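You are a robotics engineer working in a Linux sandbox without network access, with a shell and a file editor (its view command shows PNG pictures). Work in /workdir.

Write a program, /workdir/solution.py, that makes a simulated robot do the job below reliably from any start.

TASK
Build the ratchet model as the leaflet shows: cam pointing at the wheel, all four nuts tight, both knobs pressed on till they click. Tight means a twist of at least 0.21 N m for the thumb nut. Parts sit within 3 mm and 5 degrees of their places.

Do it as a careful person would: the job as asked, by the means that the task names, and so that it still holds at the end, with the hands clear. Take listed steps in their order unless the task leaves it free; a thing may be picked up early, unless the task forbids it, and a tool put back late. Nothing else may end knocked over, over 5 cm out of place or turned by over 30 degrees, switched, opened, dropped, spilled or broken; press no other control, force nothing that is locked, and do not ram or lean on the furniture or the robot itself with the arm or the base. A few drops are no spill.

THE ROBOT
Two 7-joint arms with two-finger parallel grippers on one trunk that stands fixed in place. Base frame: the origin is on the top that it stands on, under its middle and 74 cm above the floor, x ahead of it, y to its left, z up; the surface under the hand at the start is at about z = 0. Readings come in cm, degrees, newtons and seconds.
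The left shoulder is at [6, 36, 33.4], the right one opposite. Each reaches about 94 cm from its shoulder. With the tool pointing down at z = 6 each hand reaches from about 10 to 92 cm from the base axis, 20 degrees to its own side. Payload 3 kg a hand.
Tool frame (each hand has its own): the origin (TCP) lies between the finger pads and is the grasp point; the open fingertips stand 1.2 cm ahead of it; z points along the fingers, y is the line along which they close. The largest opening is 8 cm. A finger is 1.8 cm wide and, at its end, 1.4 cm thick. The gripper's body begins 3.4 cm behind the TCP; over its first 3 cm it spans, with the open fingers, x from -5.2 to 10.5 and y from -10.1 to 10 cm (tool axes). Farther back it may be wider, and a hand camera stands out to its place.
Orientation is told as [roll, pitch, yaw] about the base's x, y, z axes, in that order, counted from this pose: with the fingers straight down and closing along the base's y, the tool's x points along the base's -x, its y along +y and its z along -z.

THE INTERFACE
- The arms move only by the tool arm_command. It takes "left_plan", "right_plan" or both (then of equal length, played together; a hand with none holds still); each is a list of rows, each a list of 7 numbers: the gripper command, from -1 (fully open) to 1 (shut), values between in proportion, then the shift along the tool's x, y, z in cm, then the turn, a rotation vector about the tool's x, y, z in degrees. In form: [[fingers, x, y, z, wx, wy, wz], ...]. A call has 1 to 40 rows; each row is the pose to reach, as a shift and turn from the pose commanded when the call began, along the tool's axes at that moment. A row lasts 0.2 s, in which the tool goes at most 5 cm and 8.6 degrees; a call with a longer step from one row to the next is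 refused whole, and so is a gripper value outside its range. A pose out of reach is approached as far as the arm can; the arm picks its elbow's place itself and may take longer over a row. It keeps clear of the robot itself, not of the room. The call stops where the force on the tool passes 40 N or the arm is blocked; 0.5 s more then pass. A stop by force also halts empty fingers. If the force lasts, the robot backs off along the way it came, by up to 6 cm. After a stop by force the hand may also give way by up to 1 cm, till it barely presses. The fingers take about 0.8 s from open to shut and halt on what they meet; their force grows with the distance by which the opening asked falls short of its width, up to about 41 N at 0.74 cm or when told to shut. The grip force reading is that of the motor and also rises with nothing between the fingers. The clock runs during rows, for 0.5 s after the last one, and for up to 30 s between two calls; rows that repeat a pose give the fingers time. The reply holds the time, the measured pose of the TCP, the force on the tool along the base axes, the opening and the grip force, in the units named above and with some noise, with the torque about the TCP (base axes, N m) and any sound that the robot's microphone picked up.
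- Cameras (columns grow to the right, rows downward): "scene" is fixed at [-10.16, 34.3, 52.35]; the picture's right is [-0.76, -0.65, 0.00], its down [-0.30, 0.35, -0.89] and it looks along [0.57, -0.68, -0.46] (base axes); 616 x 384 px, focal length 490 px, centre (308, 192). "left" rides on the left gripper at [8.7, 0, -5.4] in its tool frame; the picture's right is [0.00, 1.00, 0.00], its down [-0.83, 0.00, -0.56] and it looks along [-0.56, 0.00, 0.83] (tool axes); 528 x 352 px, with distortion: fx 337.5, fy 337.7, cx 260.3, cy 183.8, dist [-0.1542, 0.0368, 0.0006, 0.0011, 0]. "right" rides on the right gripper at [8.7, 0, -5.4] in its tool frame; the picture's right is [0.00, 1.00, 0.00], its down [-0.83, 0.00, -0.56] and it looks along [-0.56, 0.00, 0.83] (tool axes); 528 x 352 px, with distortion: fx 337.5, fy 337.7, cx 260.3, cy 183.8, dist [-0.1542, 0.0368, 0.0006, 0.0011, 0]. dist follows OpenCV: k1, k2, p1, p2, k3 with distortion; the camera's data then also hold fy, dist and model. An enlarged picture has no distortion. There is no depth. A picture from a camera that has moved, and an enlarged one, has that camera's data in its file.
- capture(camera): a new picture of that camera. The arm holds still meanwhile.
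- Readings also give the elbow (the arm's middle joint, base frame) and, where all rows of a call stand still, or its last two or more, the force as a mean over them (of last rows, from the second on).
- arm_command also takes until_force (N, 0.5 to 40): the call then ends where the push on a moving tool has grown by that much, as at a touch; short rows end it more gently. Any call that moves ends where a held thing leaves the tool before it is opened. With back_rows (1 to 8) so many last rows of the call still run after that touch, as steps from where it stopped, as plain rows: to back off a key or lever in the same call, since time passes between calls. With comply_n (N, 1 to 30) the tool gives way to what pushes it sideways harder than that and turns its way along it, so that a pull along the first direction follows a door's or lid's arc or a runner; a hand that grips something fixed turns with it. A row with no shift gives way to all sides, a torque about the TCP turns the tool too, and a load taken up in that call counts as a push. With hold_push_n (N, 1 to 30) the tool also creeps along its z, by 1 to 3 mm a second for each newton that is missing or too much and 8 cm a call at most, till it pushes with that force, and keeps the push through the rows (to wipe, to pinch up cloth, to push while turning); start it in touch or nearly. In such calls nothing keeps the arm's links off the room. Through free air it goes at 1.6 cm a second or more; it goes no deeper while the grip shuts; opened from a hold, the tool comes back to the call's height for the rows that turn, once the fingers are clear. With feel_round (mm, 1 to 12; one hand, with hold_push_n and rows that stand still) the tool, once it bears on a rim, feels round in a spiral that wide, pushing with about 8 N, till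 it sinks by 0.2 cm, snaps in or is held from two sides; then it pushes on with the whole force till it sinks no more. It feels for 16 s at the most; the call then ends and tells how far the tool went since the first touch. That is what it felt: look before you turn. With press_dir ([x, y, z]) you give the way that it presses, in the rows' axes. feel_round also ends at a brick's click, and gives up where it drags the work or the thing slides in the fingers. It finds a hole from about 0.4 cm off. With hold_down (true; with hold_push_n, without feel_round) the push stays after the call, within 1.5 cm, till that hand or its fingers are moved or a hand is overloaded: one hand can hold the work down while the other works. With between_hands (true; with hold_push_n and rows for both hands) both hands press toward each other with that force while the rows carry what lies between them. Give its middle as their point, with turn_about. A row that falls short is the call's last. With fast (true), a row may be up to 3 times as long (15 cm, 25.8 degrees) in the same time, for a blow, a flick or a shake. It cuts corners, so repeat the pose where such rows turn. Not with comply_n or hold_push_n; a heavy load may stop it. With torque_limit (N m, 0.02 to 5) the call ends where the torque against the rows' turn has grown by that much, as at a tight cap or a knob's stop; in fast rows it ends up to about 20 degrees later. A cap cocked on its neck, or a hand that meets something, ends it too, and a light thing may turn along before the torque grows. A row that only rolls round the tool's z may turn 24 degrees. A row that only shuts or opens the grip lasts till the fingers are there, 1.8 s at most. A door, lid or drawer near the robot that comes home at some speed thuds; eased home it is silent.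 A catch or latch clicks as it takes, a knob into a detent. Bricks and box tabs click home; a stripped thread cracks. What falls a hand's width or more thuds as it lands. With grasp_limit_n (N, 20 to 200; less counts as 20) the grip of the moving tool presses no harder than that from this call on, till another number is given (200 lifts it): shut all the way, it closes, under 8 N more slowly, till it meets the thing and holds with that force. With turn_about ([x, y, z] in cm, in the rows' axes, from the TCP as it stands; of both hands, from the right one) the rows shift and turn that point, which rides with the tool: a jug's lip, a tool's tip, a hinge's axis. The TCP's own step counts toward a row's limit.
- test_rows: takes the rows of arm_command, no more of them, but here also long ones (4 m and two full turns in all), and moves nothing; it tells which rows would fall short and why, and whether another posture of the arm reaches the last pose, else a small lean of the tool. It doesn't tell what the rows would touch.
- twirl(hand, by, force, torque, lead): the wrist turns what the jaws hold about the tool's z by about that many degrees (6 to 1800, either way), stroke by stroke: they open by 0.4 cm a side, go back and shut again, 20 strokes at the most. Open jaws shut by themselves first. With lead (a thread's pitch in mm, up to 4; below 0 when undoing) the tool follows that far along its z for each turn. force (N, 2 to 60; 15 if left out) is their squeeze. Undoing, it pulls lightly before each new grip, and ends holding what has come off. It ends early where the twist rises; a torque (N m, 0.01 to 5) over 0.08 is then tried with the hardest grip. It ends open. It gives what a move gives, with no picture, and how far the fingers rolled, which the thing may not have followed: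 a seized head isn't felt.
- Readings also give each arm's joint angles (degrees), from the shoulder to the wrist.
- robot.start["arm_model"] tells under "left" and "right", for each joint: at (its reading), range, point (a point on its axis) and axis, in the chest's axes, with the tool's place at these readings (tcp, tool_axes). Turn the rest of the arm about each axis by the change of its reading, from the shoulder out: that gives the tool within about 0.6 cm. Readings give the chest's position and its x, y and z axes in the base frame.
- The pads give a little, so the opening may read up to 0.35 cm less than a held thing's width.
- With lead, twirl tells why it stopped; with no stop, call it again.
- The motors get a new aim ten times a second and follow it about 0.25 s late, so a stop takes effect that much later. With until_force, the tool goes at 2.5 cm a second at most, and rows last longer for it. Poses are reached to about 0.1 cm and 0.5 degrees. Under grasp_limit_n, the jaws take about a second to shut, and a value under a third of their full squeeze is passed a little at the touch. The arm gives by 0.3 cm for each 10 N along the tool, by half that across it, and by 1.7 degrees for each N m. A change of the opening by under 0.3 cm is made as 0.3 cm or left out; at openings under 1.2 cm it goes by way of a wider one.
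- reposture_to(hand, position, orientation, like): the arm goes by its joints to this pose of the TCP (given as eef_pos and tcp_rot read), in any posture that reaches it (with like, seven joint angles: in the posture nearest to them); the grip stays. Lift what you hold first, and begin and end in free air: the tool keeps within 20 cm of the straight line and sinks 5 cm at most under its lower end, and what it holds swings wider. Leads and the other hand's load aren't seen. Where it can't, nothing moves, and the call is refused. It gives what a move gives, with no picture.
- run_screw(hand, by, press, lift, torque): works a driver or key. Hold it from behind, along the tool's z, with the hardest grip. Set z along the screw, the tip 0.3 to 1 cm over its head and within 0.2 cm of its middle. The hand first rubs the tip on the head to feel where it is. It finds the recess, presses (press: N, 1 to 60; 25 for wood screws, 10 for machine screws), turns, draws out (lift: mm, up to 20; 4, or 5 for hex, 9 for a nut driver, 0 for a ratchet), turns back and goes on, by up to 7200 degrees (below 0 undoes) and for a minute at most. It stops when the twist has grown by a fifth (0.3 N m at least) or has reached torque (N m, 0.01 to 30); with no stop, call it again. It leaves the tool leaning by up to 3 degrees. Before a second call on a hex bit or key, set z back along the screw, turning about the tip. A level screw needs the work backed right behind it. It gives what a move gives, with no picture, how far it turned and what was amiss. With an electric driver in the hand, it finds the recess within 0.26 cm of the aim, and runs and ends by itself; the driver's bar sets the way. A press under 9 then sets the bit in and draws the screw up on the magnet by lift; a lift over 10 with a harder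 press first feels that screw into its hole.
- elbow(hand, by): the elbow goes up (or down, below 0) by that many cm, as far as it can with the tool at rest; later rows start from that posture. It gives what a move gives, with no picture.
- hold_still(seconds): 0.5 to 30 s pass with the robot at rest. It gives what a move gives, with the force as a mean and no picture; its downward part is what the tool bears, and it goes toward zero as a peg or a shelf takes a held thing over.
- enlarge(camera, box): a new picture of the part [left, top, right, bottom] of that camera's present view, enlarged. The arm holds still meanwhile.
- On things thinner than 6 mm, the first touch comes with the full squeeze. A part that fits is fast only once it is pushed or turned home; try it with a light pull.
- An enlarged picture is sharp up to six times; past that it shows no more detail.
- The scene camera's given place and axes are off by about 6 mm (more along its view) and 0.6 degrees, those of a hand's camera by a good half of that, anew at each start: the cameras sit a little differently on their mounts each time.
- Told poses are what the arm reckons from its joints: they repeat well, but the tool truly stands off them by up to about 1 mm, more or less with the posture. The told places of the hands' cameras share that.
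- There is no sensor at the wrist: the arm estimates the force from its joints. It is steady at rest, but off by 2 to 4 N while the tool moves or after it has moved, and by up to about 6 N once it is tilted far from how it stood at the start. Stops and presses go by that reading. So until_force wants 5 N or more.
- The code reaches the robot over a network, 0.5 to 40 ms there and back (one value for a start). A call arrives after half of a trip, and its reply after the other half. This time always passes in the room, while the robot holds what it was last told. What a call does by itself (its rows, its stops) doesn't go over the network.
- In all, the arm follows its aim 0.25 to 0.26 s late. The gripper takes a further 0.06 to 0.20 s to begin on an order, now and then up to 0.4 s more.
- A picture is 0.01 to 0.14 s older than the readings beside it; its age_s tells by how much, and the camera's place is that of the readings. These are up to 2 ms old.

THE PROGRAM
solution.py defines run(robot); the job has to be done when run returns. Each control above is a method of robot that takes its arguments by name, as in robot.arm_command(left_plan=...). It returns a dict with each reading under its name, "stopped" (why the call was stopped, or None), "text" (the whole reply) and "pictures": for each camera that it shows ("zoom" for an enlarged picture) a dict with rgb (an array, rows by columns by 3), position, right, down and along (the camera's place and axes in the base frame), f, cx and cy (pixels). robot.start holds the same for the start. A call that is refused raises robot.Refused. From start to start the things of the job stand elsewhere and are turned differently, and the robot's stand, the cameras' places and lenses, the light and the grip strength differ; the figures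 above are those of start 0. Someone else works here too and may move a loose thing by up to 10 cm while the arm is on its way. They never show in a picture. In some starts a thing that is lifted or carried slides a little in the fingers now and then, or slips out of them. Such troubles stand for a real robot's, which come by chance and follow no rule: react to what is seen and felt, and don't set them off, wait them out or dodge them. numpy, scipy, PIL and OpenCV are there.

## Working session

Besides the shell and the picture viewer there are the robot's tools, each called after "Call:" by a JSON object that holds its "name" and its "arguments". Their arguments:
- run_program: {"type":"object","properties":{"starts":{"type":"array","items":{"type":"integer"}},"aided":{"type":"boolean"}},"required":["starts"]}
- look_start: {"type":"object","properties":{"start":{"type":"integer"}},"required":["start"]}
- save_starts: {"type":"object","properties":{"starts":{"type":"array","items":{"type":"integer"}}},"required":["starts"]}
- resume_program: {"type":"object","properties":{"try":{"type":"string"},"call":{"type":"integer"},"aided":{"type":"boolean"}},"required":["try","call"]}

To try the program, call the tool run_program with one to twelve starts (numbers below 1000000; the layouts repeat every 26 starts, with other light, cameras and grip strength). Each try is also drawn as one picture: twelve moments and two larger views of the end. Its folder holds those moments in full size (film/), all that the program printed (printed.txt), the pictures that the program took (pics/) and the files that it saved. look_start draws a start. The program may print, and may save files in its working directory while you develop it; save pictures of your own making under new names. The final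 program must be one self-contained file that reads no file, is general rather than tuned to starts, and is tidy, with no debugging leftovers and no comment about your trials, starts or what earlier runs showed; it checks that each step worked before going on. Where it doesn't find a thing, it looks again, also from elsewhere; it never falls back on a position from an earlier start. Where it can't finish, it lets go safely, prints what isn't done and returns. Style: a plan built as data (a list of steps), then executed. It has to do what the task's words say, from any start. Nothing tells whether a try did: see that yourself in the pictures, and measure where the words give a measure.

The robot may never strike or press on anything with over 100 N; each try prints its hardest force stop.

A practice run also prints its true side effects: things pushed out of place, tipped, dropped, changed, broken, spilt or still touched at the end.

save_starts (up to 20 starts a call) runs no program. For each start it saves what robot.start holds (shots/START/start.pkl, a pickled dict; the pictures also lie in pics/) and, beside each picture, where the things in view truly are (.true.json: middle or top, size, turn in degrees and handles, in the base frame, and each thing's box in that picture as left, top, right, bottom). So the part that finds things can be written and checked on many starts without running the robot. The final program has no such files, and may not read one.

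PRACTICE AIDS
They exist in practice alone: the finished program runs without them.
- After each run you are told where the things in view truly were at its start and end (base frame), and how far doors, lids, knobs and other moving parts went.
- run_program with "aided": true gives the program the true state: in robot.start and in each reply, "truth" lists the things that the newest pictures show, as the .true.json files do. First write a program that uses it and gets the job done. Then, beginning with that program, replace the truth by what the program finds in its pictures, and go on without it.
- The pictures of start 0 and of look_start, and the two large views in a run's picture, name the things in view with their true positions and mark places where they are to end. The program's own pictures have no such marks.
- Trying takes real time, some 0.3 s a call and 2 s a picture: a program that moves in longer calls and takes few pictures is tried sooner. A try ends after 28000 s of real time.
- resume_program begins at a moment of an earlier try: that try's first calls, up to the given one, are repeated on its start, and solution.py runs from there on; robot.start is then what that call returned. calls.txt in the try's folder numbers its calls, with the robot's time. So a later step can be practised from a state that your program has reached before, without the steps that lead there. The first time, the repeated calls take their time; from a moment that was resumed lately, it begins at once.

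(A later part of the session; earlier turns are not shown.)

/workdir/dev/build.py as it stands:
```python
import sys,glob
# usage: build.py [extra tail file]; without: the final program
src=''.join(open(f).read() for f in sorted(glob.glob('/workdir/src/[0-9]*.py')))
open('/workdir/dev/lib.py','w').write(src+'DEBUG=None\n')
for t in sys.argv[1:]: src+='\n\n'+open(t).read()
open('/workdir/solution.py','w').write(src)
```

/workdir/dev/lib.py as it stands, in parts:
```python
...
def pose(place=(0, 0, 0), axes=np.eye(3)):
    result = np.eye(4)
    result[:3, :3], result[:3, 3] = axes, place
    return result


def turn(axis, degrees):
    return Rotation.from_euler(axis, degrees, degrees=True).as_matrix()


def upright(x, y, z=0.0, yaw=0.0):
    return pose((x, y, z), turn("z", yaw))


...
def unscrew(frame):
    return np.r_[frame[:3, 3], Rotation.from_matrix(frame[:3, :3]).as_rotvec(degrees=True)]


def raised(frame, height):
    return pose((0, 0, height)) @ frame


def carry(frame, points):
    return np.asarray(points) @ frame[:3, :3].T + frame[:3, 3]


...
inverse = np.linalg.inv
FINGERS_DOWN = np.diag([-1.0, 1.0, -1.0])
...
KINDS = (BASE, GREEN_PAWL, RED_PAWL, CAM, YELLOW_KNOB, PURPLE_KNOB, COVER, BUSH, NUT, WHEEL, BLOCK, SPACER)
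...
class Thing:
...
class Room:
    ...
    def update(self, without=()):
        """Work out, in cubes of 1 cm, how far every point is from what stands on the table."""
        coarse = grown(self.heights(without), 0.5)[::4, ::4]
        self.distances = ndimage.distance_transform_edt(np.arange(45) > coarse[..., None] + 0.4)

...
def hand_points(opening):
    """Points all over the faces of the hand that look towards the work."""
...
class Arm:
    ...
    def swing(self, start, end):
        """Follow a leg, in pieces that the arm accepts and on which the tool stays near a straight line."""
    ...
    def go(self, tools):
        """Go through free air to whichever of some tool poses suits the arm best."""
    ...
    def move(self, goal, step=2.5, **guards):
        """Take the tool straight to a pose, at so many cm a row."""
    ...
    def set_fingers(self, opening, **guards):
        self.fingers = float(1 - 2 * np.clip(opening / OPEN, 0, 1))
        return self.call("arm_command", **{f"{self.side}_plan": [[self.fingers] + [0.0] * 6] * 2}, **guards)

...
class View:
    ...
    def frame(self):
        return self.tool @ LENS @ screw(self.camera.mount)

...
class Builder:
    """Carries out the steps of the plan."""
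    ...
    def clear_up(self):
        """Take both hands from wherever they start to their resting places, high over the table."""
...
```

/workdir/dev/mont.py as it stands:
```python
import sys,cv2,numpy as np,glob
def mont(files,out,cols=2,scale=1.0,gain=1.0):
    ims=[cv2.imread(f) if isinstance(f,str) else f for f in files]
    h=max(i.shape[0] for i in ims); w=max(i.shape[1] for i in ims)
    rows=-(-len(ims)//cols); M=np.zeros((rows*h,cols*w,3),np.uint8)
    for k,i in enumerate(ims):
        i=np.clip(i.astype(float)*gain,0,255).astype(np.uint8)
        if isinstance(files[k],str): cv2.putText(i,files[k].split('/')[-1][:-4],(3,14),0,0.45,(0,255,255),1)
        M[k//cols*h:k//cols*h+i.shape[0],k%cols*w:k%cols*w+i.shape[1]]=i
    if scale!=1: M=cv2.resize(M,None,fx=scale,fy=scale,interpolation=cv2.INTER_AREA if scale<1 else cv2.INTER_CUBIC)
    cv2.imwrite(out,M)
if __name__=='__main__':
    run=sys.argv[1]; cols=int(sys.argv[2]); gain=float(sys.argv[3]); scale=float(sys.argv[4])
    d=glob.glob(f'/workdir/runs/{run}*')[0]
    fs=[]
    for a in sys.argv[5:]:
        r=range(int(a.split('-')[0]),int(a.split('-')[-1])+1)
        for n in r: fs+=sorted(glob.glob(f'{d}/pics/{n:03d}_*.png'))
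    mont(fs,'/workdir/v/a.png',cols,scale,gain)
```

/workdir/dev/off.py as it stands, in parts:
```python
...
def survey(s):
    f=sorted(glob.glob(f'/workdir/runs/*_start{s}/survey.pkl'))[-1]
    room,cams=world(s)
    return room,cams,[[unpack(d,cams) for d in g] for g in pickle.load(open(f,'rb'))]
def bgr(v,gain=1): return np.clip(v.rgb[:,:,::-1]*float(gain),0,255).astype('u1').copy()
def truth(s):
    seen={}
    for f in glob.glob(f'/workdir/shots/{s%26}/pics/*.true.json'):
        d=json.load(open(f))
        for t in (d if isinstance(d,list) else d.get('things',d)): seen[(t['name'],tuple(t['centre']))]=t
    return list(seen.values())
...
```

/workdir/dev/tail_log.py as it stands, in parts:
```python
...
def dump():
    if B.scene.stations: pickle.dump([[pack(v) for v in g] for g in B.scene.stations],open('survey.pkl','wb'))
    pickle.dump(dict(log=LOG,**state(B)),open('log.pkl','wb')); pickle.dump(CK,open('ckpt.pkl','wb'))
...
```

```bash
cd /workdir && cat > dev/tail_p.py <<'EOF'
def run(robot):
    global B
    B=Builder(robot); B.clear_up(); R,L=B.arms; R.set_fingers(4); L.set_fingers(4); out=[]; t0=time.time()
    def ok(arm,tool):
        way=unscrew(inverse(arm.tool)@tool); t=robot.test_rows(**{arm.side+'_plan':[[arm.fingers,*way.tolist()]]})['text'].split('\n')[0]
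        out.append((arm.side,tool,t)); return 'no clear posture' not in t and 'no posture' not in t
    def least(arm,phi,yaw,lean,z=1.7):
        lo,hi=8,24
        for _ in range(5):
            r=(lo+hi)/2; tool=upright(6,-36,z,phi)@upright(r,0,0,yaw)@pose(axes=turn('y',lean)@FINGERS_DOWN)
            if ok(arm,tool): hi=r
            else: lo=r
        return hi
    for phi in (0,-50,50):
        print('R',phi,' '.join('%d/%d:%.1f'%(y,l,least(R,phi,y,l)) for y,l in ((0,0),(0,24),(0,36),(0,48),(0,60),(30,48),(-30,48),(180,0),(180,-15),(180,-30),(150,-30),(-150,-30))),time.time()-t0,flush=True)
    R.swing(R.joints,np.array([0,-35,0,-70,0,60,45.]))
    for phi in (50,0,-30):
        print('L',phi,' '.join('%d/%d:%.1f'%(y,l,least(L,phi,y,l)) for y,l in ((0,24),(0,48),(30,48),(180,0),(180,-15),(180,-30),(-150,-30))),time.time()-t0,flush=True)
    pickle.dump(out,open('oracle.pkl','wb'))
    import collections,re
    print(collections.Counter(re.sub(r'-?\d+\.?\d*','#',t)[40:200] for _,_,t in out).most_common(9))
EOF
python3 dev/build.py dev/tail_log.py dev/tail_p.py
```

```text
(no output)
```

Call:
{"name": "run_program", "arguments": {"starts": [4]}}

```text
start 4: the program ran to its end; ended at 28 s after 295 calls; force stops 0; side effects: none; picture: runs/042_start4/film.png
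truly, at the start (base frame, cm): ratchet model base middle [32.5, -52.0, 3.7], turned -90.0 degrees; wide bronze bush middle [20.2, -50.5, 0.5], turned -37.0 degrees; toothed ratchet wheel middle [26.4, -29.3, 2.5], turned -162.0 degrees; green model pawl middle [14.0, -56.1, 1.1], turned -18.0 degrees; red model pawl middle [17.2, -67.0, 1.1], turned -139.0 degrees; yellow selector cam middle [24.9, -17.5, 2.9], turned 125.0 degrees; black spring block middle [30.6, -78.5, 1.1], turned 15.0 degrees; black spring block middle [16.1, -74.2, 1.1], turned -32.0 degrees; cover spacer middle [36.7, -65.3, 1.9], turned -30.0 degrees; cover spacer middle [17.3, -80.8, 1.9], turned -102.0 degrees; cover spacer middle [46.3, -65.7, 1.9], turned -147.0 degrees; cover spacer middle [25.3, -69.6, 1.9], turned -145.0 degrees; clear model cover middle [42.0, -23.5, 1.2], turned -89.0 degrees; thumb nut middle [39.6, -70.8, 0.8], turned -134.0 degrees; thumb nut middle [52.4, -76.5, 0.8], turned -79.0 degrees; thumb nut middle [46.6, -70.8, 0.8], turned 132.0 degrees
truly, at the end (base frame, cm): clear model cover middle [42.0, -23.5, 1.2], turned -89.0 degrees
R 0 0/0:21.5 0/24:17.5 0/36:15.5 0/48:13.0 0/60:11.0 30/48:13.5 -30/48:13.5 180/0:15.5 180/-15:14.5 180/-30:12.5 150/-30:13.0 -150/-30:13.0 13.875882863998413
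R -50 0/0:20.5 0/24:16.5 0/36:14.5 0/48:12.5 0/60:10.0 30/48:12.5 -30/48:12.5 180/0:14.5 180/-15:13.5 180/-30:12.0 150/-30:12.0 -150/-30:12.5 27.994264364242554
R 50 0/0:22.0 0/24:18.0 0/36:16.0 0/48:13.5 0/60:11.5 30/48:14.0 -30/48:14.0 180/0:16.0 180/-15:15.0 180/-30:13.0 150/-30:13.5 -150/-30:13.5 41.4645311832428
L 50 0/24:18.0 0/48:13.5 30/48:13.5 180/0:16.0 180/-15:14.5 180/-30:13.0 -150/-30:13.5 50.48193860054016
L 0 0/24:17.5 0/48:13.0 30/48:13.5 180/0:15.5 180/-15:14.0 180/-30:12.5 -150/-30:13.0 59.97091770172119
L -30 0/24:24.0 0/48:24.0 30/48:24.0 180/0:24.0 180/-15:24.0 180/-30:24.0 -150/-30:24.0 70.17786073684692
[("#: the arm would meet the robot's body; short by # cm and # degrees; no clear posture reaches the last pose from here; it does with the tool turned by [#, #, #]", 74), ("#: the arm would meet the robot's body; short by # cm and # degrees; another posture of the arm reaches the last pose)", 66), ('', 32), (": the arm would meet the robot's body; short by # cm and # degrees; no clear posture reaches the last pose from here)", 25), (": the arm would meet the robot's body; short by # cm and # degrees; another posture of the arm reaches the last pose)", 23), (": the arm would meet the robot's body; short by # cm and # degrees; no clear posture reaches the last pose from here; it does with the tool turned by [#, #, #] ", 19), (': the arm is stretched; short by # cm and # degrees; no clear posture reaches the last pose from here)', 13), ('#: joint #, # at its end (# is at the shoulder); short by # cm and # degrees; another posture of the arm reaches the last pose)', 8), (': joint # at its end (# is at the shoulder); short by # cm and # degrees; no clear posture reaches the last pose from here; it does with the tool turned by [#, ', 8)]
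```

```bash
cd /workdir/dev && cat > t.py <<'EOF'
from off import *
def wide(s,i):
    room,cams,G=survey(s); g=G[i]
    q=[cv2.resize(bgr(v,1.3),(264,176),interpolation=cv2.INTER_AREA) for v in g]
    print(s,i,g[0].frame[:3,3]); return np.vstack([np.hstack([q[0],q[2]]),np.hstack([q[1],q[3]])])
a=cv2.imread(glob.glob('/workdir/shots/7/pics/*scene.png')[0]); a=cv2.resize(a,(528,352))
cv2.imwrite('/workdir/v/a.png',np.vstack([np.hstack([a,wide(7,0),wide(7,5)]),np.hstack([wide(5,3),wide(5,2),wide(9,3)])]))
EOF
python3 t.py
```

```text
7 0 [ 33.97 -35.98  51.97]
7 5 [ 51.97 -37.43  48.01]
5 3 [21.98  2.58 47.97]
5 2 [34.01 17.61 48.02]
9 3 [21.98 -7.69 48.02]
```

View /workdir/v/a.png

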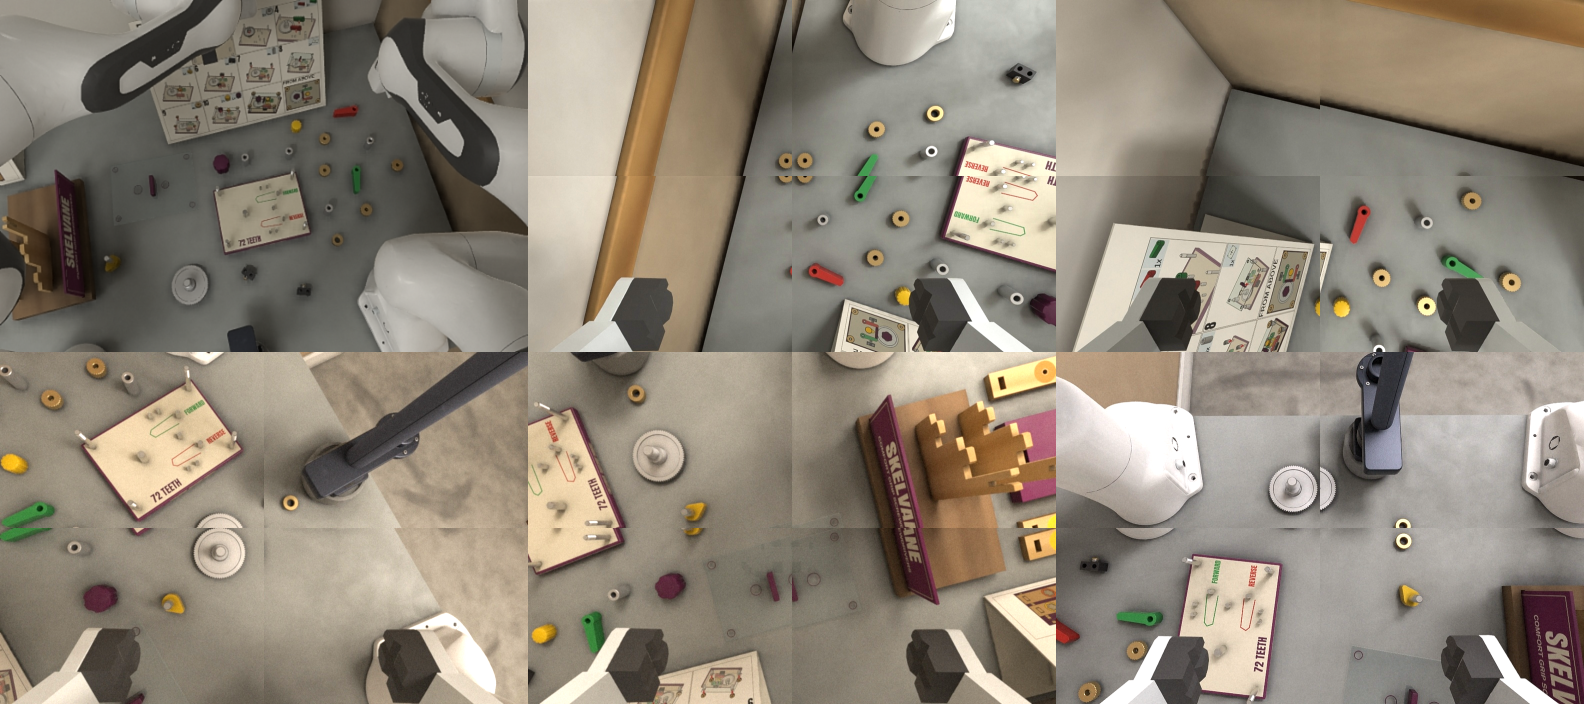

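```bash
cd /workdir && cat > dev/tail_p.py <<'EOF'
def run(robot):
    global B
    B=Builder(robot); B.clear_up(); R,L=B.arms; R.set_fingers(4); L.set_fingers(4); out=[]; t0=time.time()
    c=pickle.load(open('/workdir/v/map7.pkl','rb')); B.room.things=[Thing({k.name:k for k in KINDS}[n],f,su) for n,f,su,_ in c['things']]; B.room.walls=c['walls']; B.room.fixtures=c['fixtures']; B.room.update()
    def ok(arm,tool):
        way=unscrew(inverse(arm.tool)@tool); t=robot.test_rows(**{arm.side+'_plan':[[arm.fingers,*way.tolist()]]})['text'].split('\n')[0]
        out.append((arm.side,tool,t)); return 'no clear posture' not in t and 'no posture' not in t
    def least(arm,c,phi,yaw,lean,z=1.7,lo=4,hi=28):
        for _ in range(5):
            r=(lo+hi)/2; tool=upright(*c,z,phi)@upright(r,0,0,yaw)@pose(axes=turn('y',lean)@FINGERS_DOWN)
            if ok(arm,tool): hi=r
            else: lo=r
        return hi
    for phi in (0,-45,-80):
        print('mast',phi,' '.join('%d/%d:%.1f'%(y,l,least(R,(0,0),phi,y,l)) for y,l in ((0,0),(0,24),(0,48),(0,60),(180,0),(180,-15),(180,-30),(90,0),(45,48),(-45,48))),flush=True)
    print('base',' '.join('%d/%d:%.1f'%(y,l,least(R,(6,-36),20,y,l,lo=10,hi=26)) for y,l in ((60,0),(90,0),(120,0),(150,0),(60,48),(90,48),(120,-30),(90,-30),(-60,48),(-120,-30))))
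    pickle.dump(out,open('oracle.pkl','wb'))
    R.set_fingers(0); res=[]
    for z in (8,20,26,31,36,41,46):
        tool=upright(36,-44,z,90)@pose(axes=turn('y',60)@FINGERS_DOWN)
        try:
            if z==8: R.go([raised(tool,8)])
            R.move(tool); r=R.move(pose((0,-14,0))@tool,step=.5,until_force=6)
            res.append((z,round(carry(R.tool,hand_points(0.0))[:,1].min(),2),round(carry(R.tool,(0,0,1.2))[1],2),bool(r['stopped']))); R.move(tool)
        except Trouble as t: res.append((z,str(t)[:40]))
    print(res)
EOF
python3 dev/build.py dev/tail_log.py dev/tail_p.py; cd dev; python3 -c "
from off import *
seen=set()
for s in range(26):
  for t in truth(s):
    if t['name'] not in seen and t['name'] not in [u['name'] for u in truth(7)[:16]]: seen.add(t['name']); print(s,t)
"
```

```text
2 {'name': 'big purple knob', 'centre': [35.9, -26.8, 1.6], 'size': [4.0, 4.0, 3.2], 'yaw': 83.0, 'tilt': 0, 'foot_top_z': [0.0, 3.2]}
2 {'name': 'small yellow knob', 'centre': [47.7, -32.6, 1.1], 'size': [2.6, 2.6, 2.2], 'yaw': 116.0, 'tilt': 0, 'foot_top_z': [0.0, 2.2], 'box': [35, -7, 68, 8]}
```

Call:
{"name": "run_program", "arguments": {"starts": [7]}}

```text
start 7: the program ran to its end; ended at 80 s after 232 calls; force stops 0; side effects: none; picture: runs/043_start7/film.png
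truly, at the start (base frame, cm): ratchet model base middle [30.5, -10.0, 3.7], turned -91.0 degrees; wide bronze bush middle [20.0, -26.0, 0.5], turned 1.0 degrees; toothed ratchet wheel middle [18.9, 9.6, 2.5], turned -116.0 degrees; green model pawl middle [32.1, -34.5, 1.1], turned -17.0 degrees; red model pawl middle [49.4, -37.2, 1.1], turned -95.0 degrees; yellow selector cam middle [27.6, 26.4, 2.9], turned -44.0 degrees; black spring block middle [17.6, -3.6, 1.1], turned -136.0 degrees; black spring block middle [11.6, -15.3, 1.1], turned 71.0 degrees; cover spacer middle [39.8, -40.1, 1.9], turned -46.0 degrees; cover spacer middle [42.2, -20.1, 1.9], turned -131.0 degrees; cover spacer middle [43.3, -9.1, 1.9], turned -157.0 degrees; cover spacer middle [26.8, -25.6, 1.9], turned -16.0 degrees; clear model cover middle [43.0, 14.5, 1.2], turned -94.0 degrees; thumb nut middle [43.9, -30.0, 0.8], turned -27.0 degrees; thumb nut middle [24.8, -34.6, 0.8], turned -146.0 degrees; thumb nut middle [36.3, -27.6, 0.8], turned 66.0 degrees
truly, at the end (base frame, cm): ratchet model base middle [30.5, -10.0, 3.7], turned -91.0 degrees; wide bronze bush middle [20.0, -26.0, 0.5], turned 1.0 degrees; toothed ratchet wheel middle [18.9, 9.6, 2.5], turned -116.0 degrees; green model pawl middle [32.1, -34.5, 1.1], turned -17.0 degrees; red model pawl middle [49.4, -37.2, 1.1], turned -95.0 degrees; yellow selector cam middle [27.6, 26.4, 2.9], turned -44.0 degrees; black spring block middle [17.6, -3.6, 1.1], turned -136.0 degrees; black spring block middle [11.6, -15.3, 1.1], turned 71.0 degrees; cover spacer middle [42.2, -20.1, 1.9], turned -131.0 degrees; cover spacer middle [43.3, -9.1, 1.9], turned -157.0 degrees; cover spacer middle [26.8, -25.6, 1.9], turned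 -16.0 degrees; clear model cover middle [43.0, 14.5, 1.2], turned -94.0 degrees; thumb nut middle [43.9, -30.0, 0.8], turned -27.0 degrees; thumb nut middle [24.8, -34.6, 0.8], turned -146.0 degrees; thumb nut middle [36.3, -27.6, 0.8], turned 66.0 degrees; big purple knob middle [43.9, -3.2, 1.6], turned -62.0 degrees
mast 0 0/0:14.5 0/24:9.2 0/48:4.8 0/60:4.8 180/0:8.5 180/-15:7.8 180/-30:5.5 90/0:13.8 45/48:7.8 -45/48:7.8
mast -45 0/0:14.5 0/24:10.0 0/48:4.8 0/60:4.8 180/0:8.5 180/-15:7.8 180/-30:5.5 90/0:13.8 45/48:7.8 -45/48:28.0
mast -80 0/0:14.5 0/24:28.0 0/48:28.0 0/60:28.0 180/0:28.0 180/-15:28.0 180/-30:28.0 90/0:13.8 45/48:28.0 -45/48:28.0
base 60/0:19.5 90/0:21.0 120/0:19.0 150/0:16.0 60/48:15.5 90/48:20.5 120/-30:16.5 90/-30:20.5 -60/48:15.0 -120/-30:17.0
[(8, np.float64(-54.72), np.float64(-54.27), True), (20, np.float64(-54.77), np.float64(-54.32), True), (26, np.float64(-53.71), np.float64(-53.26), True), (31, np.float64(-54.38), np.float64(-53.93), True), (36, np.float64(-54.93), np.float64(-54.48), True), (41, np.float64(-54.92), np.float64(-54.46), True), (46, np.float64(-54.92), np.float64(-54.47), True)]
```

```bash
cd /workdir && wc -l src/* dev/*.py && cat src/1_basics.py src/2_parts.py src/3_room.py
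```

```text
    80 src/1_basics.py
   141 src/2_parts.py
    72 src/3_room.py
   291 src/4_arm.py
   128 src/5_views.py
   224 src/6_fitting.py
   167 src/7_scene.py
   317 src/8_job.py
     6 dev/build.py
     6 dev/ck.py
    58 dev/fit0.py
    65 dev/kin.py
  1421 dev/lib.py
     9 dev/lo.py
    14 dev/maps.py
    19 dev/mont.py
    62 dev/off.py
    66 dev/probe_lib.py
    10 dev/ref.py
    17 dev/shape.py
    27 dev/study.py
     7 dev/t.py
    11 dev/t2.py
    25 dev/t_cal.py
    17 dev/t_fk.py
    25 dev/t_kin.py
    14 dev/tail_a.py
    41 dev/tail_log.py
    26 dev/tail_p.py
     6 dev/tail_survey.py
  3372 total
"""Build the ratchet model as its leaflet shows.

The hand cameras survey the table and measure every part against its drawing; the arms move on paths
checked against what was seen.  The job itself is the list PLAN near the end of the file.
Lengths are in cm, angles in degrees, forces in N; a pose is a 4 x 4 matrix in the base frame.
"""
import itertools
from dataclasses import dataclass
from functools import cache, cached_property

import cv2
import numpy as np
from scipy import ndimage
from scipy.spatial.transform import Rotation


class Trouble(Exception):
    """Something did not go as planned; the step may be tried again."""


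# ---------------------------------------------------------------- poses

def pose(place=(0, 0, 0), axes=np.eye(3)):
    result = np.eye(4)
    result[:3, :3], result[:3, 3] = axes, place
    return result


def turn(axis, degrees):
    return Rotation.from_euler(axis, degrees, degrees=True).as_matrix()


def upright(x, y, z=0.0, yaw=0.0):
    return pose((x, y, z), turn("z", yaw))


def screw(vector):
    """The pose made of a shift and a rotation vector."""
    return pose(vector[:3], Rotation.from_rotvec(vector[3:], degrees=True).as_matrix())


def unscrew(frame):
    return np.r_[frame[:3, 3], Rotation.from_matrix(frame[:3, :3]).as_rotvec(degrees=True)]


def raised(frame, height):
    return pose((0, 0, height)) @ frame


def carry(frame, points):
    return np.asarray(points) @ frame[:3, :3].T + frame[:3, 3]


def yaw_of(frame):
    return np.degrees(np.arctan2(frame[1, 0], frame[0, 0]))


def levelled(frame):
    return upright(*frame[:3, 3], yaw_of(frame))


def tilt_of(frame):
    return np.degrees(np.arccos(np.clip(frame[2, 2], -1, 1)))


def wrapped(degrees):
    return (degrees + 180) % 360 - 180


def length(vectors):
    return np.linalg.norm(vectors, axis=-1)


def apart(a, b):
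    """How far two poses lie from each other on the table."""
    return length(a[:2, 3] - b[:2, 3])


inverse = np.linalg.inv
FINGERS_DOWN = np.diag([-1.0, 1.0, -1.0])


# ---------------------------------------------------------------- the drawings of the parts

@dataclass(frozen=True, eq=False)
class Prism:
    """An upright convex prism.  With low == high it is a flat figure, such as the rim of a bore."""
    outline: np.ndarray
    low: float
    high: float
    radius: float = 0.0    # of a cylinder
    chamfer: float = 0.0   # round a cylinder's top
    shade: tuple = (0, 0, 0)    # how its red, green and blue differ from what is round it, if that is known
    drawn: bool = True     # whether its edges are looked for in pictures
    own: bool = True       # whether it has the part's own colour
    clear: bool = False

    def corners(self, levels=None):
        return np.array([(*xy, z) for z in levels or (self.low, self.high) for xy in self.outline])

    @cached_property
    def faces(self):
        """The outward normals of the faces and their distances from the origin."""
        sides = np.roll(self.outline, -1, axis=0) - self.outline
        normals = np.c_[sides[:, 1], -sides[:, 0], 0 * sides[:, 0]] / length(sides)[:, None]
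        limits = (normals[:, :2] * self.outline).sum(1)
        return np.vstack([normals, (0, 0, 1), (0, 0, -1)]), np.r_[limits, self.high, -self.low]


def disc(radius, low, high, x=0.0, y=0.0, **looks):
    angles = np.linspace(0, 2 * np.pi, 20, endpoint=False)
    return Prism(np.c_[x + radius * np.cos(angles), y + radius * np.sin(angles)], low, high, radius, **looks)


def brick(half_x, half_y, low, high, x=0.0, y=0.0, **looks):
    return Prism(np.array([(1, 1), (-1, 1), (-1, -1), (1, -1)]) * (half_x, half_y) + (x, y), low, high, **looks)


def plate(corners, low, high, **looks):
    return Prism(cv2.convexHull(np.float32(corners))[:, 0].astype(float), low, high, **looks)


DARKER, YELLOWER = (-0.58, -0.58, -0.58), (0, 2.2, -2.0)


def bore(radius, height, x=0.0, y=0.0):
    return disc(radius, height, height, x, y, shade=DARKER, own=False)


@dataclass(frozen=True, eq=False)
class Kind:
    """A kind of part, drawn upright with the origin under its main axis."""
    name: str
    colour: str
    prisms: tuple
    width: float = 0.0      # between the fingers
    tips: float = 0.0       # height of the fingertips over the part's underside
    closing: tuple = ()     # yaws of the tool over the part, best first; none for a round part
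    count: int = 1
    level: float = 0.0      # height at which the part shows best from above
    sign: tuple = ()        # a colour and the points that have it: tells the part from itself turned round

    @cached_property
    def height(self):
        return max(prism.high for prism in self.prisms)

    @cached_property
    def middle(self):
        corners = np.vstack([prism.outline for prism in self.prisms if prism.own])
        return np.r_[(corners.min(0) + corners.max(0)) / 2, self.level]

    @cached_property
    def reach(self):
        """How far from its axis it has its own colour."""
        return max(length(prism.outline).max() for prism in self.prisms if prism.own)

    @cached_property
    def extent(self):
        return max(length(prism.outline).max() for prism in self.prisms)


FACE = 1.6
MAIN_POST, CAM_PIN = (-3.8, 0.0), (3.0, 0.0)
PAWL_PINS = [(4.8, 3.0), (4.8, -3.0)]
BLOCK_PINS = [(x, y) for y in (5.2, -5.2) for x in (1.0, 2.6)]
STUDS = [(9.0, 6.0), (9.0, -6.0), (-9.0, -6.0), (-9.0, 6.0)]


def pawl(name, colour, side):
    lever = [(-0.6, 0.8), (-0.6, -0.8), (-5.0, 0.57), (-5.0, -0.57), (-5.38, 0.15 * side)]
    return Kind(name, colour, (disc(0.98, 0, 2.18), plate(lever, 0, 2.18), bore(0.44, 2.13)),
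                width=2.0, tips=0.7, closing=(0, 180), level=1.2)


def post(radius, height, place):
    return disc(radius, FACE, FACE + height, *place, drawn=False, own=False)


BASE = Kind("base", "cream", (
    brick(10.5, 7.5, 0, FACE, drawn=False, own=False), brick(10.1, 7.1, FACE, FACE, shade=YELLOWER),
    post(0.6, 2.8, MAIN_POST), post(0.4, 1.5, CAM_PIN), *(post(0.4, 1.9, pin) for pin in PAWL_PINS),
    *(post(0.3, 1.5, pin) for pin in BLOCK_PINS), *(post(0.4, 5.7, stud) for stud in STUDS)),
    closing=(0,), level=FACE, sign=("green", [(x, y, FACE) for x in np.arange(6.2, 9.6, 0.1) for y in (2.7, 3, 3.3)]))
BUSH = Kind("bush", "bronze", (disc(1.3, 0.05, 0.95), bore(0.63, 0.88)), width=2.6, tips=0.3, level=0.7)
WHEEL = Kind("wheel", "steel", (
    disc(4.08, 0, 1.2), disc(1.3, 1.2, 2.5), disc(0.8, 2.5, 5.0, chamfer=0.15), disc(3.47, 1.2, 1.2, own=False)),
    width=1.6, tips=3.0, level=1.2)
GREEN_PAWL, RED_PAWL = pawl("green pawl", "green", 1), pawl("red pawl", "red", -1)
CAM = Kind("cam", "yellow", (
    disc(1.29, 0, 2.14), plate([(-0.4, 1.24), (-0.4, -1.24), (-2.33, 0.27), (-2.33, -0.27)], 0, 2.14),
    disc(0.6, 2.14, 5.78, chamfer=0.14, own=False)), width=1.2, tips=3.2, closing=tuple(range(0, 360, 15)), level=1.2)
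BLOCK = Kind("spring block", "black", (
    brick(1.48, 0.68, 0, 2.18), brick(0.45, 0.38, 0.65, 1.55, y=-1.07, drawn=False, own=False),
    bore(0.37, 2.18, x=0.8), bore(0.37, 2.18, x=-0.8)), width=3.0, tips=1.45, closing=(90, 270), count=2, level=1.2,
    sign=("bronze", [(x, y, 1.5) for x in (-0.2, 0, 0.2) for y in (-1.25, -1.35)]))
SPACER = Kind("spacer", "steel", (disc(0.88, 0, 3.76, chamfer=0.02), bore(0.44, 3.69)), width=1.8, tips=2.0, count=4, level=3.8)
COVER = Kind("cover", "purple", (
    brick(10.3, 7.3, 0, 0.3, drawn=False, own=False, clear=True), brick(0.5, 2.5, 0.3, 2.3),
    *(disc(radius, 0.3, 0.3, *place, own=False) for radius, place in
      [(1.06, MAIN_POST), (0.86, CAM_PIN)] + [(0.62, stud) for stud in STUDS])),
    width=1.0, tips=0.7, closing=(90, 270), level=1.3)
NUT = Kind("thumb nut", "bronze", (disc(1.39, 0.54, 1.46), disc(0.8, 0, 0.54, drawn=False), bore(0.44, 1.45)),
           width=2.8, tips=0.35, count=4, level=1.0)
YELLOW_KNOB = Kind("yellow knob", "yellow", (disc(1.26, 0, 2.2, chamfer=0.07),), width=2.6, tips=0.6, level=1.1)
PURPLE_KNOB = Kind("purple knob", "purple", (disc(1.96, 0, 3.16, chamfer=0.06),), width=4.0, tips=1.2, level=1.6)
KINDS = (BASE, GREEN_PAWL, RED_PAWL, CAM, YELLOW_KNOB, PURPLE_KNOB, COVER, BUSH, NUT, WHEEL, BLOCK, SPACER)


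@dataclass(eq=False)
class Thing:
    kind: Kind
    frame: np.ndarray
    support: float = 0.0       # how well it matched when it was found
    seat: np.ndarray = None    # once built in: its pose on the base

    def clearance(self, points):
        """How near to it the nearest of some points comes, counted up to 1 cm."""
        local = carry(inverse(self.frame), points)
        local = local[(length(local[:, :2]) < self.kind.extent + 1) & (local[:, 2] < self.kind.height + 1)]
        faces = (prism.faces for prism in self.kind.prisms if prism.high > prism.low and len(local))
        return min([1.0] + [(local @ normals.T - limits).max(1).min() for normals, limits in faces])


# ---------------------------------------------------------------- what the arms must keep clear of

CORNER, CELL, CELLS = np.array([-10.0, -100.0]), 0.25, (360, 600)    # the map of the table
TALLEST = 28.0      # nothing on the table is taken to be higher
WALL_TRIM = 2.2     # room left for rails and ledges on a wall


def balls_along(start, end, radius, count):
    return [(*point, radius) for point in np.linspace(start, end, count)]


MAST = np.array([(-0.3, -0.6, 0.5, 5.8)] + balls_along((-7, -0.8, 9.8), (7, -0.8, 9.8), 3.2, 6)
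                + balls_along((-0.4, -0.6, 5), (-16, 0, 79), 2.3, 26))


def cell_of(points):
    return (np.asarray(points)[..., :2] - CORNER) / CELL


def at_cells(grid, points):
    cells = np.clip(np.rint(cell_of(points)).astype(int), 0, np.array(CELLS) - 1)
    return grid[cells[..., 0], cells[..., 1]]


def grown(grid, by):
    size = 2 * int(round(by / CELL)) + 1
    return cv2.dilate(grid, cv2.getStructuringElement(cv2.MORPH_ELLIPSE, (size, size)))


def fill(image, pixels, value):
    """Paint the convex hull of some pixels."""
    return cv2.fillConvexPoly(image, cv2.convexHull(np.int32(np.clip(pixels, -9999, 9999) * 16)), value, shift=4)


def outline_mask(thing, prism):
    """The cells of the map over which one prism of a thing stands, and the height of its top."""
    corners = carry(thing.frame, prism.corners())
    return fill(np.zeros(CELLS, np.uint8), cell_of(corners)[:, ::-1], 1), corners[:, 2].max()


class Room:
    """Walls, the fixed things on the table and the parts, as far as they have been seen."""

    def __init__(self):
        self.walls = []    # (unit normal towards the robot, offset)
        self.fixtures = np.full(CELLS, TALLEST, np.float32)
        self.things = []
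        self.update()

    def heights(self, without=()):
        grid = self.fixtures.copy()
        for thing in self.things:
            for prism in thing.kind.prisms if thing not in without else ():
                if prism.high > prism.low:
                    mask, top = outline_mask(thing, prism)
                    grid = np.maximum(grid, mask * np.float32(top))
        return grid

    def update(self, without=()):
        """Work out, in cubes of 1 cm, how far every point is from what stands on the table."""
        coarse = grown(self.heights(without), 0.5)[::4, ::4]
        self.distances = ndimage.distance_transform_edt(np.arange(45) > coarse[..., None] + 0.4)

    def to_table(self, points):
        index = np.concatenate([points[..., :2] - CORNER, points[..., 2:]], -1)
        inside = ndimage.map_coordinates(self.distances, np.moveaxis(index, -1, 0), order=1, mode="nearest")
        return inside + np.maximum(points[..., 2] - 44, 0) + np.minimum(points[..., 2], 0)

    def to_walls(self, points):
        return np.min([points[..., :2] @ normal - offset for normal, offset in self.walls], axis=0)
```

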